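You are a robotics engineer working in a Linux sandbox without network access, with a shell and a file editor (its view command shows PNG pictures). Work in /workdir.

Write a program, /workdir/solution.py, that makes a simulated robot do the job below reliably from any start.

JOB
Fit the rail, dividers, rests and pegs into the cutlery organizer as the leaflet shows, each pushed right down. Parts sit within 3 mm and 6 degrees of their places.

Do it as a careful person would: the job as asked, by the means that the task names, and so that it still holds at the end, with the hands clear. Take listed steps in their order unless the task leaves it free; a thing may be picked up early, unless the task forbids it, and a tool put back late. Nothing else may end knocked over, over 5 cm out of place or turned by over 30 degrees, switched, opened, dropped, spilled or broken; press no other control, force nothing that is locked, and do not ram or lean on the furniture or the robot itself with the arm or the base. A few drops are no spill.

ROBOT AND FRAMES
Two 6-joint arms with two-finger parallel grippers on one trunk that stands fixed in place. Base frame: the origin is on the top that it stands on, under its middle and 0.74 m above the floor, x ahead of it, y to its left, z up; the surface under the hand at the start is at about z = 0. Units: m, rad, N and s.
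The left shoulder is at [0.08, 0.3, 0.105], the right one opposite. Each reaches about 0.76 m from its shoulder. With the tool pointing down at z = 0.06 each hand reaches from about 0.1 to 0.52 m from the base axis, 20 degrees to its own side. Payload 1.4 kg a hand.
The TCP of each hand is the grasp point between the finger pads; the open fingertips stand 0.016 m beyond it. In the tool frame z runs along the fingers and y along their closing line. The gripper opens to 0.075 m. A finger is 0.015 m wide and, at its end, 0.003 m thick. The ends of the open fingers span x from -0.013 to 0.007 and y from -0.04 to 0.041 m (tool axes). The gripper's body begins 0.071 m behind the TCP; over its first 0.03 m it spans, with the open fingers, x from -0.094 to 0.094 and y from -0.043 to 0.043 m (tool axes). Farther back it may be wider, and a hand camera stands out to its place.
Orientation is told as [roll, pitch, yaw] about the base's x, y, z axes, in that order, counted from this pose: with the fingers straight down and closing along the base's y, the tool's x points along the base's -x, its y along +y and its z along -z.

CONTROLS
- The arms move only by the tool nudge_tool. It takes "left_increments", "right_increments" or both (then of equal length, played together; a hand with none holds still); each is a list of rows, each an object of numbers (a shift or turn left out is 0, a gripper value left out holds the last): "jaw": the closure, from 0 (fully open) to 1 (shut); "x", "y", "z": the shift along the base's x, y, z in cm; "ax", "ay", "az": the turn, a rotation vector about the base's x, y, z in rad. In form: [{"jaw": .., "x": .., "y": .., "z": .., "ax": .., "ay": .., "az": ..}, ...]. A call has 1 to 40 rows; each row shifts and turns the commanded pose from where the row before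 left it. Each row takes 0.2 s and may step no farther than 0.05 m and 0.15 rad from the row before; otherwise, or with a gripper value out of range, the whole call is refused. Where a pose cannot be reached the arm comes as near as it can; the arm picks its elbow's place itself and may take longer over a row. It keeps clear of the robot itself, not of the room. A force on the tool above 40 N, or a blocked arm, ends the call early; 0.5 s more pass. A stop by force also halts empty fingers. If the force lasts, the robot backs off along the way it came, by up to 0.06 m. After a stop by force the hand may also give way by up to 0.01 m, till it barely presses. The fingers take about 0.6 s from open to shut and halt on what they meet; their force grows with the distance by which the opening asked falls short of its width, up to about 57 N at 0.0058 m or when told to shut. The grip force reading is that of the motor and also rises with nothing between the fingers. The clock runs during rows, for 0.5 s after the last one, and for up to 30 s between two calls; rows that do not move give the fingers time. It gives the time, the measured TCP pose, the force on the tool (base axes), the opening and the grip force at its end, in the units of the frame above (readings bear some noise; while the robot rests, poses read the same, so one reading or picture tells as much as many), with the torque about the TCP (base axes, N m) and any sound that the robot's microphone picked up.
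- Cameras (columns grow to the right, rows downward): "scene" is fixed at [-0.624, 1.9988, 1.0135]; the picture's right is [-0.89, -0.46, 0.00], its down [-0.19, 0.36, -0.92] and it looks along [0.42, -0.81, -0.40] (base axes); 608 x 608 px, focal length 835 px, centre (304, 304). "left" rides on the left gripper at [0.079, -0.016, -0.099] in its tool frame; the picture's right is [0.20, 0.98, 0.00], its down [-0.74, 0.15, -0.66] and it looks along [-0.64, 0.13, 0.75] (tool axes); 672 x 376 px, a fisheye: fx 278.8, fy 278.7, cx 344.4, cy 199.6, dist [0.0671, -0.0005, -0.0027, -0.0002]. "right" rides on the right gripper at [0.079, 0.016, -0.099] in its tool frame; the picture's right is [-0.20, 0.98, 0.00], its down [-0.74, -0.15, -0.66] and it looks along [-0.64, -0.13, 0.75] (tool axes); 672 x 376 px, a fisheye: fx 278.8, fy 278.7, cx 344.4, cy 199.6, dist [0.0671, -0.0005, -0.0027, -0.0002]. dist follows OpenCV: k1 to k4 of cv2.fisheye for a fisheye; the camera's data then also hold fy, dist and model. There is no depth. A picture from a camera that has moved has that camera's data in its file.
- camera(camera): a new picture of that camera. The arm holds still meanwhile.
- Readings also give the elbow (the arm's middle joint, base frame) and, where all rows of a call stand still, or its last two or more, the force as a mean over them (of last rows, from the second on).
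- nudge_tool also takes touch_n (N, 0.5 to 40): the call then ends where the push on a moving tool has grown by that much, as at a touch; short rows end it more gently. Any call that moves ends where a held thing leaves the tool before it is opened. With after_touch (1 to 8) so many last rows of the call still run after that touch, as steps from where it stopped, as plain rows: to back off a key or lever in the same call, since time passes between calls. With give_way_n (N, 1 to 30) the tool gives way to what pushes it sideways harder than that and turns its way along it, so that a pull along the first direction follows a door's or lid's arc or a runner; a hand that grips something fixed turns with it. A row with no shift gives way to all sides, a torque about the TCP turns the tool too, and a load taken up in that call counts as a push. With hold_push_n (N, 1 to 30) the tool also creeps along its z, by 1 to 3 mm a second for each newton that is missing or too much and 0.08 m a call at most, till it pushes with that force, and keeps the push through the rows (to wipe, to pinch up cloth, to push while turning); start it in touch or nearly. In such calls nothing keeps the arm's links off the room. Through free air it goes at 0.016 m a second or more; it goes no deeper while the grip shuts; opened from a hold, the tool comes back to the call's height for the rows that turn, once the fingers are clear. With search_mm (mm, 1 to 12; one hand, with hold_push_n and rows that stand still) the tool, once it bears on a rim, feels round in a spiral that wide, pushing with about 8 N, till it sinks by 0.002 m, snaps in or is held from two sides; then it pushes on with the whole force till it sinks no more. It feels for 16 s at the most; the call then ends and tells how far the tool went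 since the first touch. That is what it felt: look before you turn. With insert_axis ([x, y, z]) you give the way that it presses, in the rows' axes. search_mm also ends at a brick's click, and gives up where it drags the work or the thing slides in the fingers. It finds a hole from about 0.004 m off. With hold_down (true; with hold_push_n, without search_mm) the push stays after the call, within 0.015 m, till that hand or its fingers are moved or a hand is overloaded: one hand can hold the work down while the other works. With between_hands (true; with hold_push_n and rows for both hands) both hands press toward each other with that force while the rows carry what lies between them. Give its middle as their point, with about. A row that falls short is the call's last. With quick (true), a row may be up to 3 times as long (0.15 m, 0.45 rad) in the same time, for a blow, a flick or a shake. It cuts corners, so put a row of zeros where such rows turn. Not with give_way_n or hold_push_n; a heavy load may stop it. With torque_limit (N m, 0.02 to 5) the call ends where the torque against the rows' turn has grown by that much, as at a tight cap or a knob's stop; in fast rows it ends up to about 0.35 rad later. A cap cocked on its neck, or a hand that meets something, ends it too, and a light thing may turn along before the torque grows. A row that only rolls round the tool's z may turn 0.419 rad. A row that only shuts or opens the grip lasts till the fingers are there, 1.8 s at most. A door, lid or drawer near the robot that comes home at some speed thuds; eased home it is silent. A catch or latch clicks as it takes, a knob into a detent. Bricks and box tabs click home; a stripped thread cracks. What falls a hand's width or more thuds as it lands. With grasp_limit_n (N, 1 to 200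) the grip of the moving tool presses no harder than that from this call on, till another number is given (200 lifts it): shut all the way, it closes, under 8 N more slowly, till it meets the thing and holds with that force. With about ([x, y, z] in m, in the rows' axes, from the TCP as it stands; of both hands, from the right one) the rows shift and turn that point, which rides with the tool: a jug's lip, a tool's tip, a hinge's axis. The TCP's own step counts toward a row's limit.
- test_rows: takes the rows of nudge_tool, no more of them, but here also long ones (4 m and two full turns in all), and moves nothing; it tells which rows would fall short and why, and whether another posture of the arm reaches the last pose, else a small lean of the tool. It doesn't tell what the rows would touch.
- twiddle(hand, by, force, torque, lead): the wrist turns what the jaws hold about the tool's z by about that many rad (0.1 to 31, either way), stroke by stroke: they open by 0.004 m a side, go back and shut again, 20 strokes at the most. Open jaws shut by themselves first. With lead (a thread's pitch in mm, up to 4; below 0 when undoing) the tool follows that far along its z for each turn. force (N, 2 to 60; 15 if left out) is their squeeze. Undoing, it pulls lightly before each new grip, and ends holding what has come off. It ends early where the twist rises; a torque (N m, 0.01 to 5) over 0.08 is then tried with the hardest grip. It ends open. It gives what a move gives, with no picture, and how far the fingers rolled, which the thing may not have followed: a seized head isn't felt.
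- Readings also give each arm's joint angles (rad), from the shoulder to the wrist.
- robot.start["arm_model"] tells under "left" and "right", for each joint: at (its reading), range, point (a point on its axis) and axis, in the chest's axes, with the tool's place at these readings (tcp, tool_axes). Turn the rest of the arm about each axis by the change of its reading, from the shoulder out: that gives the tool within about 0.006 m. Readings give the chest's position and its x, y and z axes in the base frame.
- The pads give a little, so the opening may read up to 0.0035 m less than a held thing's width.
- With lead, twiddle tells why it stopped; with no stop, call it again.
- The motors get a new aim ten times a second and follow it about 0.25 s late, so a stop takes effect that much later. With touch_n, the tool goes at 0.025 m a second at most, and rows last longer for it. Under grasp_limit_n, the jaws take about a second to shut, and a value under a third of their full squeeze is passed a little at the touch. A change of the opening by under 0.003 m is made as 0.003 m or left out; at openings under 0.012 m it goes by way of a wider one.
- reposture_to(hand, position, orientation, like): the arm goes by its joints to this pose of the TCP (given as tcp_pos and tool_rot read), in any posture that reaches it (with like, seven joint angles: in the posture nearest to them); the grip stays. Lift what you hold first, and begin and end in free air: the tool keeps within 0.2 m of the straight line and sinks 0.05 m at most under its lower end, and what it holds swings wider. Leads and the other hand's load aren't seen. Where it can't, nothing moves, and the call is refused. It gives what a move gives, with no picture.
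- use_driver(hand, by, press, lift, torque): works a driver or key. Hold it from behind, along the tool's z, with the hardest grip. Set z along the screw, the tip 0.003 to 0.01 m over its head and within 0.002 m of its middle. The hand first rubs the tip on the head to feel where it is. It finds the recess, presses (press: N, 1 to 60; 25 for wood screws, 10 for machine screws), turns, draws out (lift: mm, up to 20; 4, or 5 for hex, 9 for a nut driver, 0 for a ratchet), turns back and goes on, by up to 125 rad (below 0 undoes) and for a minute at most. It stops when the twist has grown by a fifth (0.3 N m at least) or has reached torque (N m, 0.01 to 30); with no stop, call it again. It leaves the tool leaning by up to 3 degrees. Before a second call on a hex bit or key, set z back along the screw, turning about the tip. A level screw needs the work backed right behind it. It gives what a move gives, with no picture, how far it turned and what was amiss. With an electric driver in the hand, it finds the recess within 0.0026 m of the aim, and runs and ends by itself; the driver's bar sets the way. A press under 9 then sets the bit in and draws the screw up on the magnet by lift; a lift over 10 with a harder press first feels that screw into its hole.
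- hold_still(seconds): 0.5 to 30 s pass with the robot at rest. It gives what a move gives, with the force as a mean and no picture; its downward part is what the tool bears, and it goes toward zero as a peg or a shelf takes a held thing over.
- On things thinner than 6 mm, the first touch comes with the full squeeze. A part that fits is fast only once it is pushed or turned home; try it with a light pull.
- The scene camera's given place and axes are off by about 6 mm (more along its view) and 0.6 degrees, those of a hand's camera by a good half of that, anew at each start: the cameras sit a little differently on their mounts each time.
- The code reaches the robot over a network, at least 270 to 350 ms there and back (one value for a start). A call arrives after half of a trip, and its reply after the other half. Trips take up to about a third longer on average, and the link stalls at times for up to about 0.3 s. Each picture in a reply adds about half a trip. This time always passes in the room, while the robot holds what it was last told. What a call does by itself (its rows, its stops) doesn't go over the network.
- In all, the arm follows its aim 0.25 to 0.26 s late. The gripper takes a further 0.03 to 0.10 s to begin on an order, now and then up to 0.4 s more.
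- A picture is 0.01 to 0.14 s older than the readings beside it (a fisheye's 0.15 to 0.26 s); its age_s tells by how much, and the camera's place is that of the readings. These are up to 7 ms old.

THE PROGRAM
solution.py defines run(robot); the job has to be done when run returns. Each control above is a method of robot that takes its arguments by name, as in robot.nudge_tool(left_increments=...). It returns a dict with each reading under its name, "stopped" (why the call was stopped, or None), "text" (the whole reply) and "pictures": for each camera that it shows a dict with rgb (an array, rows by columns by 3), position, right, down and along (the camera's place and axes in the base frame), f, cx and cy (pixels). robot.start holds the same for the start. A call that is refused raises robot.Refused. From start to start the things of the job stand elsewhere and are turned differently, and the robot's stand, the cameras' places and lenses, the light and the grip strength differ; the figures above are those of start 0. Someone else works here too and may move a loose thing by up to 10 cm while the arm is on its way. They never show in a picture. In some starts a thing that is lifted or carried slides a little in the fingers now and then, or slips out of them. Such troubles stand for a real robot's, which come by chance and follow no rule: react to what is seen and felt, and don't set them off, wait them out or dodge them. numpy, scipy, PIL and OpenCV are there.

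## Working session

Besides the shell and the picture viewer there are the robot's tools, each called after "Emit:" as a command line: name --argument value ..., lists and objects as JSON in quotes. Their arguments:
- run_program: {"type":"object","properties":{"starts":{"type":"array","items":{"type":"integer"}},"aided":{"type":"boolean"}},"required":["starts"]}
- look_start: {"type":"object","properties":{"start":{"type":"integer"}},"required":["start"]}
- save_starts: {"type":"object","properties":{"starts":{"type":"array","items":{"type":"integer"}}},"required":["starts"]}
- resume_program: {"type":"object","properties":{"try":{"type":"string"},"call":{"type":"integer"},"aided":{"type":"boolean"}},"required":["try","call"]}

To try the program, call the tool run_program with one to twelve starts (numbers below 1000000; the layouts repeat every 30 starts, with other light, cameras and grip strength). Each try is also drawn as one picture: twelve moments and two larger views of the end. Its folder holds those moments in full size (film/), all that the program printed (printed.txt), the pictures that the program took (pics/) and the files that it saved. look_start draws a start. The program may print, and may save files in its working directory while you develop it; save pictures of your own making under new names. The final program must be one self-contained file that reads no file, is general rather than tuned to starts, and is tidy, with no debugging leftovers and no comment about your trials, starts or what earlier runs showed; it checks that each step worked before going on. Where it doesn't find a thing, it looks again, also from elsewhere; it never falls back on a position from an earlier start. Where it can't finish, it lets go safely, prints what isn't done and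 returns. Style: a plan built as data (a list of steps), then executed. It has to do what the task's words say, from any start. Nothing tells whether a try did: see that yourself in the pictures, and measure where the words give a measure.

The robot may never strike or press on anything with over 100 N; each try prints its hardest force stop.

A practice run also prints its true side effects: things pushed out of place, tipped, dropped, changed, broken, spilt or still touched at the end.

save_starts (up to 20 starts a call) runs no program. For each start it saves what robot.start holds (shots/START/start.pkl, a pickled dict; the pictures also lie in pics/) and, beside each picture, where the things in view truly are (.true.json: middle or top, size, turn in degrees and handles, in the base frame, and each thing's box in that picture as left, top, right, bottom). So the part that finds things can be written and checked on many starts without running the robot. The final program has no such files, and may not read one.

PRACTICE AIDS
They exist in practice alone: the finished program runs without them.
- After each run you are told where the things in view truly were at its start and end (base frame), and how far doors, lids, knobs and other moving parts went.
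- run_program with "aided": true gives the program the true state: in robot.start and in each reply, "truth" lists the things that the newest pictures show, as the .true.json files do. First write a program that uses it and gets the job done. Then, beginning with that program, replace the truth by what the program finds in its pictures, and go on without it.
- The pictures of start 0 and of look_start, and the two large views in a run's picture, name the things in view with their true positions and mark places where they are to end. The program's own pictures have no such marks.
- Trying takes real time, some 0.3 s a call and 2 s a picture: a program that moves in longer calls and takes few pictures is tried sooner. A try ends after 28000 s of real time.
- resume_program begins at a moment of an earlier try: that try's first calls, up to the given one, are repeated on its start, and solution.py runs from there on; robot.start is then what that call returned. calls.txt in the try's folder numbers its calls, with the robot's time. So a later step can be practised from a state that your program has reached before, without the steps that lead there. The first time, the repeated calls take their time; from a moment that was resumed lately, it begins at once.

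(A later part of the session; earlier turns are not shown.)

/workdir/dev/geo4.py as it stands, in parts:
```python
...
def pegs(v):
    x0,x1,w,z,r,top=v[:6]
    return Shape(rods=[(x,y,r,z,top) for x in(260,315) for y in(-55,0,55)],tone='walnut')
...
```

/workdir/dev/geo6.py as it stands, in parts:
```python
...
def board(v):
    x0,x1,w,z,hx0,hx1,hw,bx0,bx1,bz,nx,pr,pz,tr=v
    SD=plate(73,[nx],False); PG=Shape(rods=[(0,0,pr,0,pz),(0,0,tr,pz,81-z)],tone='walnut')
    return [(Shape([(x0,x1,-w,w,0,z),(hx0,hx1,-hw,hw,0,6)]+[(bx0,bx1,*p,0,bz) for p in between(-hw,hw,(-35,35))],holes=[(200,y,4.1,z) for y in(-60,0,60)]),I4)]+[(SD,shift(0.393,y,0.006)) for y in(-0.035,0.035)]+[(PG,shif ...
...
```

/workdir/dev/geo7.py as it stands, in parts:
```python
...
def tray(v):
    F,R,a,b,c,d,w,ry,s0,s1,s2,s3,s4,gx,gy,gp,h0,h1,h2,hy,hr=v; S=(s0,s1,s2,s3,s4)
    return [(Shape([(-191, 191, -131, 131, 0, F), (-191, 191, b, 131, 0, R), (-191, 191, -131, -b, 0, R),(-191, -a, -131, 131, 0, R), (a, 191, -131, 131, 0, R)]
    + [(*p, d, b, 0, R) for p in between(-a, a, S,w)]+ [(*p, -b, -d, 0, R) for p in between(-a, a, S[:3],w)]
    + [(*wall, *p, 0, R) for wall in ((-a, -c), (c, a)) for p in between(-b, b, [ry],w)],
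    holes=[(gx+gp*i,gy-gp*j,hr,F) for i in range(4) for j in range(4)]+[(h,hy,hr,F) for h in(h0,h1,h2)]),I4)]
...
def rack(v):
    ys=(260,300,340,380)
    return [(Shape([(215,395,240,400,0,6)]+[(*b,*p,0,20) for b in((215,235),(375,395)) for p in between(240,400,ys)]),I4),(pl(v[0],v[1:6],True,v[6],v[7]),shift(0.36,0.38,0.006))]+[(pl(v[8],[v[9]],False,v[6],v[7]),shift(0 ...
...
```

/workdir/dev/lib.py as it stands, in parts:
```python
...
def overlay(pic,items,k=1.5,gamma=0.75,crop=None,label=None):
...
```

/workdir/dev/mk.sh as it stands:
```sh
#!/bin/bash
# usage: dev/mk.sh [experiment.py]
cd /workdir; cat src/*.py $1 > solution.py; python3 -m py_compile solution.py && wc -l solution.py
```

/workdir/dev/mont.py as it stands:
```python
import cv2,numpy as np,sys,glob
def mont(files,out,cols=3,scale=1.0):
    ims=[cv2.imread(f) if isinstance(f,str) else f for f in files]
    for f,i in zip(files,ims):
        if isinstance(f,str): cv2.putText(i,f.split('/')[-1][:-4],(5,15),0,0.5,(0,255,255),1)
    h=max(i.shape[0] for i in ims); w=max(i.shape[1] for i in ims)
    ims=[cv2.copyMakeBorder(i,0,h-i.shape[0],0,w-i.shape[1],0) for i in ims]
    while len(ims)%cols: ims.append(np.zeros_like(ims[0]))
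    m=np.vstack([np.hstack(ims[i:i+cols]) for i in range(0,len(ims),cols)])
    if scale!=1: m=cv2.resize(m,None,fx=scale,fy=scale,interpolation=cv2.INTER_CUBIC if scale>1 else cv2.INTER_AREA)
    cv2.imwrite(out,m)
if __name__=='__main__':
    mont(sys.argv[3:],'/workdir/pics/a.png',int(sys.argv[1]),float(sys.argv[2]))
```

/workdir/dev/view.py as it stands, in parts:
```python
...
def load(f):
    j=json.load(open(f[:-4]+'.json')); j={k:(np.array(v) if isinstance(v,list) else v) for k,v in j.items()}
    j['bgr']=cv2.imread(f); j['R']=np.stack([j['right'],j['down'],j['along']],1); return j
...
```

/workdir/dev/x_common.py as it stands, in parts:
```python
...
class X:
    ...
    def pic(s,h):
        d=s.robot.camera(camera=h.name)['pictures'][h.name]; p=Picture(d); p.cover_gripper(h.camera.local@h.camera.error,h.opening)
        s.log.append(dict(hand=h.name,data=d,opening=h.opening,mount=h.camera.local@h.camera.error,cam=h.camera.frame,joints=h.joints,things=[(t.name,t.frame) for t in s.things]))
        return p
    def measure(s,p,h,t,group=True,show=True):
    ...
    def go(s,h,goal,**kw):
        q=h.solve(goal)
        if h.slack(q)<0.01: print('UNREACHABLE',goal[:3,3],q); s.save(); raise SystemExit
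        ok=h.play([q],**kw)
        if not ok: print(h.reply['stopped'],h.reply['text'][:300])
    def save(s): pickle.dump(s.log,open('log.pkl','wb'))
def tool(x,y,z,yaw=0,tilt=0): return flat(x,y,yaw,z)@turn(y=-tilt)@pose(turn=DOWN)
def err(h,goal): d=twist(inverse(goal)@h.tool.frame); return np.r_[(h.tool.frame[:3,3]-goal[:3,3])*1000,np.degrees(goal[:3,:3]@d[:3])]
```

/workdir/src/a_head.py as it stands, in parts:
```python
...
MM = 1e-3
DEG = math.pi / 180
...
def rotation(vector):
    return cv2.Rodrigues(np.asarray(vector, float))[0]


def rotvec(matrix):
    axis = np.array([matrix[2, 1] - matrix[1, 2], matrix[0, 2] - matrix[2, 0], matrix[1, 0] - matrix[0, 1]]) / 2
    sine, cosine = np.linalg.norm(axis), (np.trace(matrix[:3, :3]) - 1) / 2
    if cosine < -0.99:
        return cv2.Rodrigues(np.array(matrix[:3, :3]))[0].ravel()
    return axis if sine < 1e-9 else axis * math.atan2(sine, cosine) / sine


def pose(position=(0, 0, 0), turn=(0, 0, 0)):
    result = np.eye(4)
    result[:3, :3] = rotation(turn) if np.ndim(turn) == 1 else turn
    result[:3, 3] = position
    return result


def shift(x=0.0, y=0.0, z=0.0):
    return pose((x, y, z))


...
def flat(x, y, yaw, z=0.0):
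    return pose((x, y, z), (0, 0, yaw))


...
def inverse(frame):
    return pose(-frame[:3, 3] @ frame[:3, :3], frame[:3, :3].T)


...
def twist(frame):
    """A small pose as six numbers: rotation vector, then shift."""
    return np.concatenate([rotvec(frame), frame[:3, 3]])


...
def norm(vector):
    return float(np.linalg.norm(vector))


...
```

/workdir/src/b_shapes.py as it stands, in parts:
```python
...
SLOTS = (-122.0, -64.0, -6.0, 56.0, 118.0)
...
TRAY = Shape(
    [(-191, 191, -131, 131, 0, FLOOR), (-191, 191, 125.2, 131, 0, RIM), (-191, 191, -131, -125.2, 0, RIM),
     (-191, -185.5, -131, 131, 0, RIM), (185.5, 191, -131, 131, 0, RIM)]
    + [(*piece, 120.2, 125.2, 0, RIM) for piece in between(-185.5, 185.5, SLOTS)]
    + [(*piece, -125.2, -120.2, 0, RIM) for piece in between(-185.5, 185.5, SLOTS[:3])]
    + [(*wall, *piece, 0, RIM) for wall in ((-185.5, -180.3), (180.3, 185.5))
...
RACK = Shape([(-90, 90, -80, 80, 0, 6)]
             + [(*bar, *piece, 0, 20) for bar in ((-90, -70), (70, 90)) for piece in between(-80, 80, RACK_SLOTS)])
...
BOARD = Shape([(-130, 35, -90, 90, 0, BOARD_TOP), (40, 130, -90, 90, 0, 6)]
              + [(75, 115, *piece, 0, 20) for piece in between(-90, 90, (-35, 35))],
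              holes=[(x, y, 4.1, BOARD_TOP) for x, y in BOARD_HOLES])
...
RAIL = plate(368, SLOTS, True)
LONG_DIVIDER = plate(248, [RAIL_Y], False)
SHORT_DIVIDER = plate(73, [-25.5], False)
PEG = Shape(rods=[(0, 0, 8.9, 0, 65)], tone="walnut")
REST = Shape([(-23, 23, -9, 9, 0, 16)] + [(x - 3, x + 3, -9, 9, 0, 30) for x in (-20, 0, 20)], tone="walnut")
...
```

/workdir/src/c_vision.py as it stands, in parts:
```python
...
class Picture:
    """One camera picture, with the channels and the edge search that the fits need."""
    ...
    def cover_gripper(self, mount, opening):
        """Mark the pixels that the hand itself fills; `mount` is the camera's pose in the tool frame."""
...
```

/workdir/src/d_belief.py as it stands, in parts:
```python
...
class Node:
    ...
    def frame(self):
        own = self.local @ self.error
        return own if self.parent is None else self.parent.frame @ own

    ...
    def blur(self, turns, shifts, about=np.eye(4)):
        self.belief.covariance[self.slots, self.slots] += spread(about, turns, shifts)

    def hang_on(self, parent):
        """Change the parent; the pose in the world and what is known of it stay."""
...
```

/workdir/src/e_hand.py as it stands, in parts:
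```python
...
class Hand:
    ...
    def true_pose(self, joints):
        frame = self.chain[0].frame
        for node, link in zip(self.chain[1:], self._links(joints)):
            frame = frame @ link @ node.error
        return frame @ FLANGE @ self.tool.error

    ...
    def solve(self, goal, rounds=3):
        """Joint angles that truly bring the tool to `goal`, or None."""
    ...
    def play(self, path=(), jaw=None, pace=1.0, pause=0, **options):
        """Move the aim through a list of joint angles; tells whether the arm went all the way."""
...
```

```bash
cd /workdir; head -52 runs/006_start26/printed.txt | cut -c1-170
```

```text
fingers left 0.84 [ 2.62 -2.73 -4.35 -0.68 -0.42 -0.5 ]
fingers right 0.94 [ 2.81  6.09  3.71  3.08  3.98 -6.77]
after move [ 0.27  6.96 -5.33  9.01  0.96  4.21]
held [ 0.27  2.96 -2.33  5.01  2.96  4.21]
held [ 0.27  2.96 -0.33  5.01  2.96  4.21]
  fit board 0.69 900 cost 1.7 [ 30.54  -9.88 -28.46   0.82   6.7   -0.82] 
aim [3. 3. 3. 3. 3. 3.] moved [3. 0. 4. 0. 0. 0.] F [2.5 0.9 1.4]
aim [6. 6. 6. 6. 6. 6.] moved [7. 4. 5. 2. 1. 1.] F [-1.4 -1.1 -0.4]
aim [9. 9. 9. 9. 9. 9.] moved [ 9.  2. 14.  2.  7.  1.] F [-1.6 -0.8 -1.2]
aim [12. 12. 12. 12. 12. 12.] moved [12.  6. 14.  4.  5.  1.] F [ 0.4 -0.5  0.2]
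aim [15. 15. 15. 15. 15. 15.] moved [14. 14. 14.  7. 12.  7.] F [ 0.3 -1.2 -0.8]
aim [18. 18. 18. 18. 18. 18.] moved [21. 13. 19.  7. 12.  5.] F [1.8 0.4 0.8]
aim [21. 21. 21. 21. 21. 21.] moved [19. 21. 17. 16. 17. 10.] F [-1.8 -1.7 -1.3]
aim [24. 24. 24. 24. 24. 24.] moved [23. 21. 23. 16. 21. 14.] F [-0.4  0.5  2.2]
aim [-3. -3. -3. -3. -3. -3.] moved [-2.  0. -2.  2.  1.  0.] F [ 0.   0.4 -1. ]
aim [-6. -6. -6. -6. -6. -6.] moved [ -2.  -1. -11.   2.  -6.   0.] F [-0.8 -0.8 -2.2]
aim [-9. -9. -9. -9. -9. -9.] moved [-7. -5. -9.  0. -6.  0.] F [-1.4 -0.8 -1.9]
aim [-12. -12. -12. -12. -12. -12.] moved [ -7. -10. -11.  -5. -13.  -6.] F [ 1.2  1.  -0.7]
aim [-15. -15. -15. -15. -15. -15.] moved [-14. -10. -16.  -5. -11.  -4.] F [-2.7 -1.2 -1.4]
aim [-18. -18. -18. -18. -18. -18.] moved [-18. -17. -16.  -9. -11.  -6.] F [-1.3  0.8 -0.5]
aim [-21. -21. -21. -21. -21. -21.] moved [-18. -21. -18. -16. -20. -13.] F [-2.  -1.1 -1.6]
aim [-24. -24. -24. -24. -24. -24.] moved [-23. -21. -21. -16. -20. -13.] F [-2.7 -1.3 -1. ]
  fit board 0.68 900 cost 2.5 [-0.87  1.21 -2.24 -0.2  -0.9   0.01] 
mode 0 [ 4.18  3.67  3.26  3.04 -6.47  3.47] tcp [-1.3  -0.75 -1.75 -0.61  0.35  0.39]
    integ [-0.82 -1.33  0.26 -0.96 -1.47  1.47] tcp [ 0.33 -0.44  0.25 -0.04 -0.14  0.02]
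    integ [ 1.18 -1.33  0.26 -0.96 -1.47  1.47] tcp [ 0.07  0.04  0.25 -0.04 -0.14  0.14]
    integ [ 1.18 -0.33 -5.74  1.04  0.53 -3.53] tcp [ 0.77  0.98  1.5   0.19 -0.24 -0.13]
  fit board 0.70 900 cost 8.0 [ 2.48 -0.04  1.93  0.16  1.24  0.26] 
mode 0 [ 2.36 -0.79  1.52  2.53 -1.72 -5.75] tcp [-1.07  0.13 -0.17 -0.12  0.13 -0.2 ]
    integ [ 4.36  0.21  1.52  2.53 -1.72 -5.75] tcp [-1.29  0.62 -0.42 -0.14  0.18 -0.09]
    integ [-2.64  2.21 -3.48  0.53 -1.72 -0.75] tcp [ 1.12 -0.53  0.28 -0.06 -0.08 -0.21]
    integ [ 0.36  0.21 -3.48  2.53 -1.72 -0.75] tcp [ 0.26 -0.05  0.8  -0.06 -0.08 -0.04]
  fit board 0.70 900 cost 4.0 [-0.22  1.61  0.39 -0.89  0.08 -0.  ] 
mode 0 [ 3.65 -2.66  2.54  3.41 -0.75  1.21] tcp [-1.83  0.08  0.1  -0.13  0.16  0.27]
    integ [-0.35  0.34 -2.46  3.41  1.25  1.21] tcp [-0.29 -0.05  0.54  0.03  0.11  0.06]
    integ [-1.35  2.34 -2.46  3.41  1.25  1.21] tcp [-0.12 -0.28  0.   -0.03  0.21  0.  ]
    integ [-0.35  0.34  0.54 -2.59  1.25  1.21] tcp [ 0.35  0.29 -0.24  0.11 -0.05  0.06]
  fit board 0.69 900 cost 0.3 [ 0.72 -0.48  0.2   0.14  0.19 -0.18] 
mode 0 [ 3.    2.27  2.68 -6.27 -0.1  -5.33] tcp [ 0.42  1.35 -1.26  0.09 -0.06 -0.13]
    integ [ 2.   -1.73  2.68 -0.27 -0.1  -4.33] tcp [-0.85  0.38 -0.28  0.03  0.04 -0.13]
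    integ [-4.   -1.73 -0.32 -0.27 -0.1  -0.33] tcp [ 0.52 -0.84  0.46  0.07 -0.11 -0.25]
    integ [-0.    2.27 -4.32  2.73 -0.1  -0.33] tcp [ 0.32  0.22  0.51 -0.    0.04 -0.02]
  fit board 0.70 900 cost 0.9 [-0.51 -1.63  1.45  0.32  0.3   0.11] 
mode 1 [ 2.42  1.35 -3.63  3.99  3.53 -0.95] tcp [-0.66  1.09  0.63  0.15  0.18  0.12]
  fit board 0.67 900 cost 3.5 [ 0.92  1.24  1.2  -0.88  0.68  0.25] 
mode 1 [ 0.61  3.95 -2.45  3.37  1.93  0.94] tcp [-0.43  0.39 -0.31 -0.03  0.3   0.11]
  fit board 0.69 900 cost 1.5 [-1.36 -0.71  0.27  0.23 -0.7  -0.29] 
mode 1 [-0.88  4.3  -3.33  5.22  2.07 -3.62] tcp [-0.43  0.08 -0.26 -0.03  0.37 -0.23]
  fit board 0.71 900 cost 2.6 [-0.14  2.07 -2.56 -0.3  -0.36 -0.38] 
mode 1 [ 0.43  1.55 -1.86  5.06 -0.43 -5.08] tcp [-0.75 -0.06  0.05 -0.09  0.25 -0.27]
  fit board 0.68 900 cost 2.3 [ 1.49 -0.8  -0.1   0.38  0.77  0.42] 
mode 2 [-1.13  1.21 -3.5   4.02  0.25  0.1 ] tcp [ 0.02 -0.28  0.57 -0.03  0.1  -0.06]
```

```bash
cd /workdir; cat >> dev/x_common.py <<'E'
def line(h,goal,n=None):
    """joint path along a straight line from the aim's true pose"""
    a=h.true_pose(h.aim); d=goal[:3,3]-a[:3,3]; rv=rotvec(goal@inverse(a)); n=n or max(1,math.ceil(norm(d)/0.02))
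    return [h.solve(pose(a[:3,3]+d*k/n,rotation(rv*k/n)@a[:3,:3])) for k in range(1,n+1)]
def rel(part,seat):
    d=twist(inverse(seat)@part.frame); return np.r_[d[3:]*1000,np.degrees(d[:3])]
def pick(e,h,part,grip,opening,fixture,lift=0.04,back=0.05):
    g=lambda: part.frame@grip
    e.go(h,shift(z=back)@g(),jaw=opening,pause=2); e.measure(e.pic(h),h,fixture)
    h.play(line(h,shift(z=0.02)@g()),pause=2); e.measure(e.pic(h),h,fixture)
    h.play(line(h,g()),pause=2); e.measure(e.pic(h),h,fixture); print('grasp err',err(h,g()))
    h.play(jaw=0); print('width',h.opening,h.reply[h.name+'_grasp_force'],h.force)
    p=e.pic(h); e.measure(p,h,fixture)
    part.hang_on(h.tool); part.blur(1*DEG,0.5*MM)
    h.play(line(h,shift(z=lift)@h.tool.frame),pause=2,pace=0.4); p=e.pic(h); e.measure(p,h,fixture); e.measure(p,h,part)
    print('in hand',twist(inverse(grip)@inverse(part.local@part.error))*1000)
def hover(e,h,part,fixture,target,rounds=2,tol=0.6):
    for i in range(rounds+1):
        goal=target()@inverse(part.local@part.error); q=h.solve(goal)
        h.play([q] if i==0 else [h.aim+0.8*(q-h.joints)],pause=2)
        p=e.pic(h); e.measure(p,h,fixture,show=False); e.measure(p,h,part,show=False)
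        r=rel(part,target()); print('   hover',r)
        if norm(r[:2])<tol: break
E
cat > dev/x2.py <<'E'
def run(robot):
    e=X(robot); h=e.h['right']; y=e.board.frame[1,3]
    e.go(h,tool(0.28,y,0.15,0,0.15),pause=2); e.measure(e.pic(h),h,e.board)
    peg=e.pegs[1]
    pick(e,h,peg,tool(0,0,0.055,0,0.25),0.04,e.board)
    seat=lambda: e.board.frame@shift(-0.105,0,0.016)
    def report(tag):
        z=rel(peg,seat()); p=e.pic(h); e.measure(p,h,e.board,show=False); peg.blur(0.3*DEG,0.2*MM); e.measure(p,h,peg,show=False)
        print(tag,'by readings',z,'seen',rel(peg,seat()),'F',h.force,'t',h.reply['time'],h.reply['stopped'])
    hover(e,h,peg,e.board,lambda:shift(z=0.03)@seat(),0)
    for mode,off in (('plain',(0,0)),('plain',(1.5,0)),('wig',(1.5,0)),('wig',(0,2)),('wig',(-2,-2)),('search',(1.5,0)),('search',(-2,2))):
        print('=====',mode,off)
        hover(e,h,peg,e.board,lambda:shift(off[0]*MM,off[1]*MM,0.014)@seat())
        a=h.true_pose(h.aim); z0=rel(peg,seat())[2]*MM
        if mode=='plain':
            for z in (0.008,0.004,-0.002,-0.010):
                h.play([h.solve(shift(z=z-z0)@a)],pause=1); report('  z%+.0f'%(z*1000))
        if mode=='wig':
            path=[h.solve(shift(z=0.008-z0)@a)]
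            for k in range(24):
                r=(1+3*k/24)*MM; path.append(h.solve(shift(r*math.cos(k*1.05),r*math.sin(k*1.05),0.006-z0)@a))
            h.play(path+[h.solve(shift(z=0.005-z0)@a)],pause=1); report('  wiggled')
        if mode=='search':
            h.play([h.solve(shift(z=0.011-z0)@a)]); t=time.time()
            h.play(pause=3,hold_push_n=8,search_mm=5,insert_axis=[0,0,-1]); print(time.time()-t,[l for l in h.reply['text'].split('\n') if not l.startswith(('left_','right_','chest'))]); report('  searched'); h.aim=h.joints
        h.play(line(h,shift(z=0.02)@h.tool.frame))
    e.save()
E
cat dev/x_common.py dev/x2.py > /tmp/x.py; dev/mk.sh /tmp/x.py
```

```text
777 solution.py
```

Emit:
run_program --starts '[26]' --aided true

```text
start 26: the program ran to its end; ended at 142 s after 89 calls; force stops 0; side effects: org peg1 is still touched; picture: runs/007_start26/film.png
truly, at the start (base frame, m): cutlery organizer middle [0.331, 0.18, 0.03], turned -89.0 degrees; cross rail middle [0.36, 0.53, 0.028], turned 0.0 degrees; long divider middle [0.305, 0.49, 0.028], turned 0.0 degrees; long divider middle [0.305, 0.45, 0.028], turned 0.0 degrees; long divider middle [0.305, 0.41, 0.028], turned 0.0 degrees; short divider middle [0.393, -0.135, 0.028], turned 0.0 degrees; short divider middle [0.393, -0.205, 0.028], turned 0.0 degrees; dish peg middle [0.26, -0.115, 0.043], turned -90.0 degrees; dish peg middle [0.26, -0.17, 0.043], turned -90.0 degrees; dish peg middle [0.26, -0.225, 0.043], turned -90.0 degrees; dish peg middle [0.315, -0.115, 0.043], turned -90.0 degrees; dish peg middle [0.315, -0.17, 0.043], turned -90.0 degrees; dish peg middle [0.315, -0.225, 0.043], turned -90.0 degrees; cutlery rest middle [0.124, -0.032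, 0.02], turned -59.0 degrees; cutlery rest middle [0.122, -0.138, 0.02], turned 151.0 degrees; cutlery rest middle [0.146, -0.252, 0.02], turned 64.0 degrees
truly, at the end (base frame, m): cutlery organizer middle [0.331, 0.18, 0.03], turned -89.0 degrees; cross rail middle [0.36, 0.53, 0.028], turned 0.0 degrees; long divider middle [0.305, 0.49, 0.028], turned 0.0 degrees; long divider middle [0.305, 0.45, 0.028], turned 0.0 degrees; long divider middle [0.305, 0.41, 0.028], turned 0.0 degrees; short divider middle [0.393, -0.135, 0.028], turned 0.0 degrees; short divider middle [0.393, -0.205, 0.028], turned 0.0 degrees; dish peg middle [0.26, -0.115, 0.043], turned -90.0 degrees; dish peg middle [0.202, -0.171, 0.062], turned -90.0 degrees; dish peg middle [0.26, -0.225, 0.043], turned -90.0 degrees; dish peg middle [0.315, -0.115, 0.043], turned -90.0 degrees; dish peg middle [0.315, -0.17, 0.043], turned -90.0 degrees; dish peg middle [0.315, -0.225, 0.043], turned -90.0 degrees; cutlery rest middle [0.124, -0.032, 0.02], turned -59.0 degrees; cutlery rest middle [0.122, -0.138, 0.02], turned 151.0 degrees; cutlery rest middle [0.146, -0.252, 0.02], turned 64.0 degrees
-0.22] seen [ 1.52  0.04  8.65 -0.    0.06 -0.27] F [-0.2  0.5  1.6] t 39.0 None
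  z+4 by readings [ 0.95  0.    4.24 -0.12  0.18 -0.16] seen [ 1.09 -0.32  4.12 -0.1   0.12 -0.23] F [ 0.5 -0.1  1.2] t 40.9 None
  z-2 by readings [ 1.09 -0.35 -1.35 -0.1   0.12 -0.23] seen [ 1.42 -0.09 -0.63  0.09  0.62 -0.26] F [0.3 0.  2.7] t 42.8 None
  z-10 by readings [-0.47 -1.92 -4.46 -0.21  0.71  0.12] seen [-0.42 -1.94 -4.39 -0.21  0.77  0.11] F [-1.4 -1.7 25.9] t 44.6 None
===== wig (1.5, 0)
   hover [-2.14 -0.6  -0.35 -0.07  0.84  0.25]
   hover [-0.75 -0.22 -0.25 -0.2   0.05 -0.01]
   hover [-0.34  0.2  -0.13 -0.16 -0.01 -0.04]
  wiggled by readings [ 0.41  0.04  5.41  0.   -0.02 -0.02] seen [ 0.77 -0.04  5.44  0.11 -0.04 -0.  ] F [-0.4  0.1 -1.4] t 59.0 None
===== wig (0, 2)
   hover [-1.43 -0.29  0.63  0.06 -0.09  0.27]
   hover [-1.54 -0.71 -0.46 -0.18  0.18  0.15]
   hover [ 0.33  0.54 -0.14 -0.1   0.11  0.03]
  wiggled by readings [-0.29  3.6   8.45  0.21  0.09  0.53] seen [0.56 3.31 8.77 0.26 0.02 0.37] F [-1.2 -2.8 13.8] t 73.4 None
===== wig (-2, -2)
   hover [-2.39  0.06  0.02 -0.11  0.33  0.21]
   hover [-1.21 -0.04  0.   -0.    0.24  0.01]
   hover [-0.78  0.15 -0.28  0.01  0.24 -0.04]
  wiggled by readings [-0.42 -0.21  4.78  0.24 -0.18  0.34] seen [-0.02 -0.84  4.71  0.39  0.05  0.13] F [ 0.  -1.6 -1.3] t 87.6 None
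===== search (1.5, 0)
   hover [-0.89 -0.59  1.32 -0.06  0.05  0.22]
   hover [-0.43 -0.14 -0.51 -0.16  0.2   0.08]
13.913845300674438 ['time: 113.3', "right joints allow a turn about the tool's z of: [1.222, -3.316]", 'the right tool went since the first touch: [-0.0027, -0.0008, 0.0002]']
  searched by readings [-1.06  0.47 -1.23  0.95 -2.26 -0.03] seen [ 0.81  0.26 -0.08  0.91 -2.77 -0.03] F [ 0.3 -2.1 10. ] t 113.3 None
===== search (-2, 2)
   hover [-11.89  -5.17  -4.1   -0.93   2.16  -0.23]
   hover [-5.46 -1.07 -0.69 -0.2   1.2  -0.07]
   hover [-0.86 -1.26  0.2  -0.36  0.22 -0.04]
12.76442551612854 ['time: 139.6', "right joints allow a turn about the tool's z of: [1.396, -3.142]", 'the right tool went since the first touch: [0.0056, -0.0029, -0.0091]', 'stopped in row 3 (right hand): it sank and bears again, or is held from two sides; the commanded pose is now the measured one']
  searched by readings [ 1.61 -1.44 -0.36  0.52  1.76 -0.26] seen [ 1.45 -1.1  -0.24  0.49  1.75 -0.1 ] F [-0.8  0.9  1.9] t 139.6 stopped in row 3 (right hand): it sank and bears again, or is held from two sides; the commanded pose is now the measured one
```

```bash
cd /workdir; cat $(ls -d runs/* | tail -1)/printed.txt | cut -c1-330
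```

```text
fingers left 0.84 [ 2.62 -2.73 -4.35 -0.68 -0.42 -0.5 ]
fingers right 0.94 [ 2.81  6.09  3.71  3.08  3.98 -6.77]
  fit board 0.72 900 cost 1.6 [ 29.21  -5.98 -27.37  -0.25   6.48  -0.71] 
  fit board 0.69 899 cost 1.5 [ 3.13 -1.84  0.09  0.26  1.28  0.61] 
  fit board 0.67 900 cost 1.9 [-0.66 -0.9  -1.31  0.4  -0.82 -0.32] 
  fit board 0.66 900 cost 2.3 [ 0.56  0.27  2.48 -0.54  0.41  0.3 ] 
grasp err [-0.87 -0.45  0.05 -0.02  0.25  0.06]
width 0.0165 50.0 [-1.8 -0.3 -1. ]
  fit board 0.65 900 cost 5.8 [ 0.46  0.61 -1.4  -0.08 -0.4  -0.24] 
  fit board 0.66 900 cost 0.9 [ 0.86  0.16  1.15  0.02  0.76 -0.06] 
  fit peg 0.79 67 cost 0.8 [ 1.42 -5.51  0.04  0.06 -0.36 -0.3 ] 
in hand [ 1.98 12.18  0.28  0.44 -0.16 -0.18]
   hover [-0.77  1.08 -0.97  0.12  0.23  0.24]
===== plain (0, 0)
   hover [-0.87  0.45  0.47  0.11  0.33  0.14]
   hover [-0.43 -0.51 -0.62 -0.22  0.12  0.07]
   hover [ 0.04 -0.24 -0.04 -0.12 -0.02  0.06]
  z+8 by readings [-0.07 -0.1   8.88 -0.11 -0.01  0.12] seen [ 0.08 -0.29  9.12 -0.12 -0.03  0.09] F [ 0.7 -0.3  1.5] t 24.1 None
  z+4 by readings [ 0.3  -0.09  4.81 -0.08 -0.07  0.09] seen [ 0.01 -0.31  4.69 -0.09 -0.16  0.1 ] F [ 1.1 -1.3  0.6] t 26.0 None
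  z-2 by readings [-0.42 -0.98 -0.73 -0.13 -0.12  0.04] seen [-0.12 -0.52 -0.49 -0.05 -0.22  0.07] F [-0.4 -0.4  4.9] t 27.8 None
  z-10 by readings [-0.69 -2.29 -4.29 -0.2  -0.25  0.05] seen [-0.72 -2.39 -4.28 -0.39 -0.23  0.05] F [-1.8 -0.5 26. ] t 29.6 None
===== plain (1.5, 0)
   hover [-1.25 -0.42 -0.83 -0.31  0.02  0.05]
   hover [-0.54 -0.41 -0.43 -0.33 -0.03 -0.06]
   hover [ 0.59  0.54  0.79  0.04 -0.04 -0.33]
  z+8 by readings [ 1.15  0.15  8.66 -0.08  0.09 -0.22] seen [ 1.52  0.04  8.65 -0.    0.06 -0.27] F [-0.2  0.5  1.6] t 39.0 None
  z+4 by readings [ 0.95  0.    4.24 -0.12  0.18 -0.16] seen [ 1.09 -0.32  4.12 -0.1   0.12 -0.23] F [ 0.5 -0.1  1.2] t 40.9 None
  z-2 by readings [ 1.09 -0.35 -1.35 -0.1   0.12 -0.23] seen [ 1.42 -0.09 -0.63  0.09  0.62 -0.26] F [0.3 0.  2.7] t 42.8 None
  z-10 by readings [-0.47 -1.92 -4.46 -0.21  0.71  0.12] seen [-0.42 -1.94 -4.39 -0.21  0.77  0.11] F [-1.4 -1.7 25.9] t 44.6 None
===== wig (1.5, 0)
   hover [-2.14 -0.6  -0.35 -0.07  0.84  0.25]
   hover [-0.75 -0.22 -0.25 -0.2   0.05 -0.01]
   hover [-0.34  0.2  -0.13 -0.16 -0.01 -0.04]
  wiggled by readings [ 0.41  0.04  5.41  0.   -0.02 -0.02] seen [ 0.77 -0.04  5.44  0.11 -0.04 -0.  ] F [-0.4  0.1 -1.4] t 59.0 None
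===== wig (0, 2)
   hover [-1.43 -0.29  0.63  0.06 -0.09  0.27]
   hover [-1.54 -0.71 -0.46 -0.18  0.18  0.15]
   hover [ 0.33  0.54 -0.14 -0.1   0.11  0.03]
  wiggled by readings [-0.29  3.6   8.45  0.21  0.09  0.53] seen [0.56 3.31 8.77 0.26 0.02 0.37] F [-1.2 -2.8 13.8] t 73.4 None
===== wig (-2, -2)
   hover [-2.39  0.06  0.02 -0.11  0.33  0.21]
   hover [-1.21 -0.04  0.   -0.    0.24  0.01]
   hover [-0.78  0.15 -0.28  0.01  0.24 -0.04]
  wiggled by readings [-0.42 -0.21  4.78  0.24 -0.18  0.34] seen [-0.02 -0.84  4.71  0.39  0.05  0.13] F [ 0.  -1.6 -1.3] t 87.6 None
===== search (1.5, 0)
   hover [-0.89 -0.59  1.32 -0.06  0.05  0.22]
   hover [-0.43 -0.14 -0.51 -0.16  0.2   0.08]
13.913845300674438 ['time: 113.3', "right joints allow a turn about the tool's z of: [1.222, -3.316]", 'the right tool went since the first touch: [-0.0027, -0.0008, 0.0002]']
  searched by readings [-1.06  0.47 -1.23  0.95 -2.26 -0.03] seen [ 0.81  0.26 -0.08  0.91 -2.77 -0.03] F [ 0.3 -2.1 10. ] t 113.3 None
===== search (-2, 2)
   hover [-11.89  -5.17  -4.1   -0.93   2.16  -0.23]
   hover [-5.46 -1.07 -0.69 -0.2   1.2  -0.07]
   hover [-0.86 -1.26  0.2  -0.36  0.22 -0.04]
12.76442551612854 ['time: 139.6', "right joints allow a turn about the tool's z of: [1.396, -3.142]", 'the right tool went since the first touch: [0.0056, -0.0029, -0.0091]', 'stopped in row 3 (right hand): it sank and bears again, or is held from two sides; the commanded pose is now the measured one']
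  searched by readings [ 1.61 -1.44 -0.36  0.52  1.76 -0.26] seen [ 1.45 -1.1  -0.24  0.49  1.75 -0.1 ] F [-0.8  0.9  1.9] t 139.6 stopped in row 3 (right hand): it sank and bears again, or is held from two sides; the commanded pose is now the measured one
```

```bash
cd /workdir; cat > dev/x3.py <<'E'
def run(robot):
    e=X(robot); h=e.h['left']; y=e.rack.frame[1,3]
    e.go(h,tool(0.28,y-0.1,0.15,0,0.15),pause=2); p=e.pic(h); e.measure(p,h,e.tray); e.measure(p,h,e.rack)
    def report(tag,part,seat):
        z=rel(part,seat()); p=e.pic(h); e.tray.blur((0,0,0.1*DEG),(0.3*MM,0.3*MM,0)); f=e.measure(p,h,e.tray,show=False); part.blur(0.1*DEG,0.1*MM); g=e.measure(p,h,part,show=False)
        print(tag,'read',z,'seen',rel(part,seat()),'F',h.force,'%.2f %.2f %d'%(f.support,g.support,g.count),'tray',(e.tray.frame[:2,3]*1000).round(1),h.reply['stopped'] or '')
    def insert(part,seat,steps):
        hover(e,h,part,e.tray,lambda:shift(z=0.06)@seat(),0)
        hover(e,h,part,e.tray,lambda:shift(z=0.048)@seat(),3,0.5)
        for z in steps:
            a=h.true_pose(h.aim); z0=(a@part.local@part.error)[2,3]-seat()[2,3]
            h.play(line(h,shift(z=z*MM-z0)@a),pause=2,pace=0.3); report('  z%+d'%z,part,seat)
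            if h.force[2]>10: break
        h.play(jaw=0.025); part.hang_on(e.tray); part.blur(0.5*DEG,1*MM); h.play(line(h,shift(z=0.05)@h.tool.frame),pause=2)
        p=e.pic(h); e.measure(p,h,e.tray,False); e.measure(p,h,part); print('final',rel(part,seat()))
    pick(e,h,e.rail,tool(-0.02,0,0.040,0,0.3),0.03,e.rack,lift=0.075)
    z=h.tool.frame[2,3]
    h.play([h.solve(tool(0.28,y+0.04,z,0,0.3)),h.solve(tool(0.30,0.3,z,-0.8,0.3))])
    insert(e.rail,lambda:e.tray.frame@shift(0,0.062,0.015),(41,37,28,15,5,-1,-4))
    for k in (0,1):
        part=e.long[k]
        pick(e,h,part,tool(0.0,0,0.040,0,0.3),0.03,e.rack,lift=0.075)
        insert(part,lambda:e.tray.frame@flat(SLOTS[2-k]*MM,0,90*DEG,0.015),(41,37,28,24,19,15,5,-1,-4))
    e.save()
E
cat dev/x_common.py dev/x3.py > /tmp/x.py; dev/mk.sh /tmp/x.py
```

```text
774 solution.py
```

Emit:
run_program --starts '[26]' --aided true

```text
start 26: the program ran to its end; ended at 137 s after 114 calls; force stops 0; side effects: none; picture: runs/008_start26/film.png
truly, at the start (base frame, m): cutlery organizer middle [0.331, 0.18, 0.03], turned -89.0 degrees; cross rail middle [0.36, 0.53, 0.028], turned 0.0 degrees; long divider middle [0.305, 0.49, 0.028], turned 0.0 degrees; long divider middle [0.305, 0.45, 0.028], turned 0.0 degrees; long divider middle [0.305, 0.41, 0.028], turned 0.0 degrees; short divider middle [0.393, -0.135, 0.028], turned 0.0 degrees; short divider middle [0.393, -0.205, 0.028], turned 0.0 degrees; dish peg middle [0.26, -0.115, 0.043], turned -90.0 degrees; dish peg middle [0.26, -0.17, 0.043], turned -90.0 degrees; dish peg middle [0.26, -0.225, 0.043], turned -90.0 degrees; dish peg middle [0.315, -0.115, 0.043], turned -90.0 degrees; dish peg middle [0.315, -0.17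, 0.043], turned -90.0 degrees; dish peg middle [0.315, -0.225, 0.043], turned -90.0 degrees; cutlery rest middle [0.124, -0.032, 0.02], turned -59.0 degrees; cutlery rest middle [0.122, -0.138, 0.02], turned 151.0 degrees; cutlery rest middle [0.146, -0.252, 0.02], turned 64.0 degrees
truly, at the end (base frame, m): cutlery organizer middle [0.331, 0.18, 0.03], turned -89.0 degrees; cross rail middle [0.394, 0.181, 0.037], turned -89.0 degrees; long divider middle [0.305, 0.49, 0.028], turned 0.0 degrees; long divider middle [0.331, 0.244, 0.037], turned 1.0 degrees; long divider middle [0.331, 0.186, 0.056], turned 1.0 degrees; short divider middle [0.393, -0.135, 0.028], turned 0.0 degrees; short divider middle [0.393, -0.205, 0.028], turned 0.0 degrees; dish peg middle [0.26, -0.115, 0.043], turned -90.0 degrees; dish peg middle [0.26, -0.17, 0.043], turned -90.0 degrees; dish peg middle [0.26, -0.225, 0.043], turned -90.0 degrees; dish peg middle [0.315, -0.115, 0.043], turned -90.0 degrees; dish peg middle [0.315, -0.17, 0.043], turned -90.0 degrees; dish peg middle [0.315, -0.225, 0.043], turned -90.0 degrees; cutlery rest middle [0.124, -0.032, 0.02], turned -59.0 degrees; cutlery rest middle [0.122, -0.138, 0.02], turned 151.0 degrees; cutlery rest middle [0.146, -0.252, 0.02], turned 64.0 degrees
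7 -0.04  0.06  0.8 ] seen [-2.54 -0.07 19.47 -0.07  0.01  0.91] F [-0.2  0.6 13.5] 0.74 0.49 86 tray [335.5 179. ] 
  fit tray 0.91 900 cost 2.2 [ 1.88 -0.91  0.11 -0.31  0.65  0.84] 
  fit long 0.71 281 cost 2.8 [-3.89 -2.55  0.07 -0.17  1.72  0.02] 
final [-0.61  0.84 15.24 -0.19 -0.05  0.93]
  fit rack 0.70 900 cost 1.2 [-0.36 -2.64 -1.81  0.13 -0.2  -0.93] 
  fit rack 0.63 900 cost 0.9 [-1.53  1.18 -1.27 -0.2  -0.35 -0.  ] 
  fit rack 0.63 899 cost 4.0 [ 1.81  0.15 -1.17  0.81  0.46  0.26] 
grasp err [-1.95  0.26  0.85  0.06  0.11  0.41]
width 0.0054 49.8 [-2.4 -1.2  0.2]
  fit rack 0.59 811 cost 6.7 [ 0.16 -0.51  0.86 -0.22  0.45 -0.19] 
  fit rack 0.72 764 cost 3.6 [-1.84 -3.91  1.41 -0.28  0.72  0.14] 
  fit long 0.77 140 cost 0.8 [-4.32  9.68  5.52 -0.01 -0.22 -0.26] 
in hand [-0.65 -5.68  1.07  2.19 -0.07 -0.8 ]
   hover [-2.18  0.3   0.6  -0.38  0.07 -0.33]
   hover [-1.77  0.07  0.67 -0.41 -0.07 -0.21]
   hover [-0.64  0.44 -0.75  0.06  0.06  0.04]
   hover [ 0.18  0.35 -0.02  0.05 -0.09  0.04]
  z+41 read [ 0.12  0.36 42.5   0.03 -0.14  0.04] seen [-0.02  0.46 42.23  0.06 -0.09  0.04] F [-0.4  0.6  0.6] 0.61 0.48 83 tray [335.6 179. ] 
  z+37 read [ 0.12  0.43 37.71  0.09  0.08  0.04] seen [ 0.26  0.4  37.73  0.09  0.07  0.04] F [ 0.2 -0.5  0.2] 0.61 0.46 81 tray [335.5 179. ] 
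  z+28 read [ 0.12  0.37 28.57  0.07  0.07  0.09] seen [ 0.44  0.33 28.83  0.04  0.02  0.08] F [-0.9  0.5  0.2] 0.63 0.50 83 tray [335.4 179. ] 
  z+24 read [ 0.57  0.89 24.64  0.04  0.02  0.19] seen [ 0.74  0.62 24.69 -0.12  0.01 -0.07] F [0.7 0.7 1. ] 0.63 0.50 83 tray [335.4 179.3] 
  z+19 read [ 0.47  0.09 20.04 -0.13 -0.04 -0.19] seen [ 0.12  0.57 19.86 -0.1   0.01 -0.1 ] F [-0.1  0.4  1.2] 0.64 0.48 83 tray [335.5 179. ] 
  z+15 read [ 0.49  0.49 15.72 -0.1   0.01 -0.1 ] seen [ 0.64  0.35 15.46 -0.02 -0.07 -0.01] F [0.4 0.1 1.1] 0.63 0.53 82 tray [335.4 179. ] 
  z+5 read [ 0.99  0.86  6.01 -0.04 -0.12  0.1 ] seen [ 1.09  0.37  5.84 -0.08 -0.26  0.04] F [0.2 0.5 0.8] 0.65 0.54 82 tray [335.4 179.3] 
  z-1 read [ 0.46  0.52  0.01 -0.06 -0.2   0.04] seen [ 0.48  0.44 -0.07 -0.08 -0.22  0.03] F [-0.3 -0.3  1.2] 0.64 0.57 82 tray [335.4 179.3] 
  z-4 read [ 0.11  0.52 -2.08 -0.04 -0.06  0.03] seen [ 0.56  0.4  -1.59 -0.08 -0.09 -0.06] F [-0.5 -0.4  7.8] 0.64 0.60 82 tray [335.  179.4] 
  fit tray 0.85 900 cost 5.6 [ 1.98  0.5   1.98 -0.74  1.67  0.65] 
  fit long 0.81 226 cost 4.0 [-15.83  -1.58  -0.99   0.63  -0.32  -1.08] 
final [ 2.1   0.25 -3.88 -0.87 -0.19 -0.09]
```

```bash
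cd /workdir; cat $(ls -d runs/* | tail -1)/printed.txt | cut -c1-230 | head -62
```

```text
fingers left 0.84 [ 2.62 -2.73 -4.35 -0.68 -0.42 -0.5 ]
fingers right 0.94 [ 2.81  6.09  3.71  3.08  3.98 -6.77]
  fit tray 0.91 899 cost 2.6 [-59.11  -5.66 -11.89   5.2   -9.67  -4.89] 
  fit rack 0.83 900 cost 2.5 [ 1.84  0.13 -6.97  4.25  0.62  0.72] 
  fit rack 0.75 900 cost 2.4 [-3.13 -1.21 -0.93  2.69 -2.27  3.14] 
  fit rack 0.75 900 cost 1.7 [ 0.43 -0.65 -1.73  0.36 -0.45 -0.04] 
  fit rack 0.74 900 cost 0.9 [-1.04  1.23 -0.41  0.01 -0.2   0.37] 
grasp err [-1.24 -0.02  1.01  0.05  0.33  0.07]
width 0.0054 50.0 [2.4 2.7 1.4]
  fit rack 0.70 900 cost 4.3 [ 0.3   0.44  1.19  0.2   0.38 -0.06] 
  fit rack 0.74 900 cost 0.6 [-0.32 -0.82 -0.85 -0.19 -0.09  0.54] 
  fit rail 0.82 121 cost 0.6 [-4.89 -3.99  1.5  -0.13 -0.35  0.04] 
in hand [-3.69  5.38  1.15  0.95  0.02 -0.23]
   hover [ 1.78 -2.94 -2.56  0.29  0.39  0.13]
   hover [-1.27 -1.83 -0.1  -0.25  0.53  0.15]
   hover [ 0.02 -0.8  -0.11 -0.08  0.1  -0.1 ]
   hover [ 0.15 -0.7  -0.54 -0.14  0.11 -0.11]
   hover [ 0.57  0.67 -0.11  0.02 -0.31  0.05]
  z+41 read [ 0.31 -0.17 40.84 -0.09 -0.29  0.05] seen [ 0.53  0.28 40.97 -0.05 -0.3  -0.03] F [ 2.7 -0.5  0.2] 0.90 0.71 122 tray [335.3 179.3] 
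  z+37 read [ 0.69  0.91 37.75  0.12 -0.35 -0.03] seen [ 0.67  0.77 37.79  0.08 -0.36 -0.02] F [ 0.6 -0.9  1. ] 0.89 0.72 137 tray [335.4 179.3] 
  z+28 read [ 1.41  0.82 28.89  0.19 -0.4  -0.13] seen [ 0.9   0.88 29.01  0.14 -0.38 -0.08] F [ 0.1 -0.4  0.8] 0.89 0.72 144 tray [335.3 179. ] 
  z+15 read [-0.12  1.49 16.22  0.17 -0.39 -0.01] seen [ 0.53  0.94 15.92  0.14 -0.37 -0.08] F [-0.2 -0.6  1.2] 0.89 0.73 141 tray [335.6 179.3] 
  z+5 read [ 0.73  0.43  6.11  0.13 -0.38 -0.14] seen [ 0.42  0.38  6.26  0.17 -0.37 -0.13] F [ 1.2 -0.1  1.6] 0.90 0.75 141 tray [335.5 179.2] 
  z-1 read [ 0.52  0.8   0.58  0.17 -0.38 -0.13] seen [ 0.52  0.83  0.63  0.22 -0.38 -0.16] F [-0.2 -1.1  0.2] 0.90 0.75 139 tray [335.5 179.2] 
  z-4 read [ 0.56  1.02 -1.06  0.33 -0.41 -0.16] seen [ 0.49  0.85 -0.96  0.3  -0.39 -0.21] F [3.  0.2 6.7] 0.91 0.73 122 tray [335.6 179.1] 
  fit tray 0.89 900 cost 1.5 [ 0.13 -0.89 -1.16  0.74 -0.28  0.33] 
  fit rail 0.73 344 cost 2.3 [-2.08 -7.91 -0.52 -0.17  0.1   1.36] 
final [ 1.02  0.85 -2.05 -0.08 -0.77 -0.25]
  fit rack 0.68 900 cost 1.0 [-3.88  1.77  0.9  -0.56  0.07 -0.13] 
  fit rack 0.64 900 cost 0.4 [-0.87  0.89  0.82 -0.1  -0.26 -0.13] 
  fit rack 0.63 900 cost 6.6 [ 4.83  0.39 -0.17  0.55 -0.3   0.26] 
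grasp err [-1.13  0.04  1.51 -0.3  -0.23 -0.47]
width 0.0051 49.8 [-2.6 -0.3  1.9]
  fit rack 0.68 819 cost 1.4 [ 1.28  0.33  0.5  -0.08  0.11  0.03] 
  fit rack 0.72 900 cost 1.9 [-2.91 -3.08  0.19  0.29  0.24 -0.37] 
  fit long 0.73 85 cost 0.3 [ 0.16 -2.51 -3.25 -0.01 -0.1  -0.27] 
in hand [ 7.77 -0.94 -0.73  1.03  0.06 -1.68]
   hover [-3.39 -0.81 -0.92  0.14  0.11 -0.65]
   hover [-2.09 -0.21  0.63 -0.24  0.31 -0.4 ]
   hover [-0.1   0.65 -0.87 -0.2  -0.01  0.04]
   hover [-0.06  0.7  -0.82 -0.21 -0.03  0.07]
   hover [ 1.64 -0.97  0.99 -0.36 -0.52  0.1 ]
  z+41 read [ 1.01 -0.67 42.57 -0.27 -0.31  0.1 ] seen [ 1.5  -0.49 42.55 -0.31 -0.31  0.2 ] F [0.2 0.7 2.7] 0.72 0.49 83 tray [335.3 178.9] 
  z+37 read [ 0.76 -0.49 39.27 -0.29 -0.25  0.14] seen [ 0.68 -0.26 39.48 -0.24 -0.27  0.12] F [-1.2  0.2  3.9] 0.71 0.46 82 tray [335.4 178.8] 
  z+28 read [-1.13  0.66 31.08 -0.12 -0.02  0.24] seen [-1.54  0.05 31.3  -0.14 -0.05  0.03] F [-4.1  0.   5.4] 0.73 0.47 86 tray [335.6 179.1] 
  z+24 read [-3.25  0.59 24.77  0.02  0.44  0.02] seen [-3.04  0.31 24.79  0.07  0.32  0.91] F [-0.9 -0.3  2.2] 0.74 0.55 118 tray [335.6 179.3] 
  z+19 read [-2.56  0.12 21.67 -0.03  0.11  0.91] seen [-2.74  0.18 21.14  0.01  0.17  0.91] F [ 1.  -0.5  8.8] 0.74 0.48 86 tray [335.7 179.3] 
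  z+15 read [-2.87 -0.42 18.97 -0.04  0.06  0.8 ] seen [-2.54 -0.07 19.47 -0.07  0.01  0.91] F [-0.2  0.6 13.5] 0.74 0.49 86 tray [335.5 179. ] 
  fit tray 0.91 900 cost 2.2 [ 1.88 -0.91  0.11 -0.31  0.65  0.84] 
  fit long 0.71 281 cost 2.8 [-3.89 -2.55  0.07 -0.17  1.72  0.02] 
final [-0.61  0.84 15.24 -0.19 -0.05  0.93]
  fit rack 0.70 900 cost 1.2 [-0.36 -2.64 -1.81  0.13 -0.2  -0.93] 
  fit rack 0.63 900 cost 0.9 [-1.53  1.18 -1.27 -0.2  -0.35 -0.  ] 
  fit rack 0.63 899 cost 4.0 [ 1.81  0.15 -1.17  0.81  0.46  0.26] 
grasp err [-1.95  0.26  0.85  0.06  0.11  0.41]
width 0.0054 49.8 [-2.4 -1.2  0.2]
  fit rack 0.59 811 cost 6.7 [ 0.16 -0.51  0.86 -0.22  0.45 -0.19] 
  fit rack 0.72 764 cost 3.6 [-1.84 -3.91  1.41 -0.28  0.72  0.14] 
  fit long 0.77 140 cost 0.8 [-4.32  9.68  5.52 -0.01 -0.22 -0.26] 
in hand [-0.65 -5.68  1.07  2.19 -0.07 -0.8 ]
   hover [-2.18  0.3   0.6  -0.38  0.07 -0.33]
   hover [-1.77  0.07  0.67 -0.41 -0.07 -0.21]
```

```bash
cd /workdir; cat > dev/show.py <<'E'
from lib import *
SH=dict(tray=TRAY,rack=RACK,board=BOARD,rail=RAIL,long=LONG_DIVIDER,short=SHORT_DIVIDER,peg=PEG,rest=REST)
def draw(L,i,k=1.3,crop=None,lines=True):
    e=L[i]; p=Picture(e['data']); p.cover_gripper(e['mount'],e['opening']); C=inverse(e['cam'])
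    al=[(SH[n.split()[0]] if n.split()[0] in SH else None,C@f) for n,f in e['things']]
    return overlay(p,[(s,f,(0,255,0) if j<3 else(0,0,255),C[:3,2],al[:j]+al[j+1:]) for j,(s,f) in enumerate(al)] if lines else [],k=k,crop=crop,label=str(i))
if __name__=='__main__':
    run=sys.argv[1]; L=pickle.load(open(glob.glob(f'runs/{run}*/log.pkl')[0],'rb')); print(len(L))
    k=float(sys.argv[2]); crop=eval(os.environ.get('CROP','None'))
    mont([draw(L,int(i.rstrip('r')),k,crop,not i.endswith('r')) for i in sys.argv[3:]],'pics/a.png',int(os.environ.get('COLS',2)))
E
python3 dev/show.py 008 1.25 5 10 23 28 32 35
```

```text
55
```

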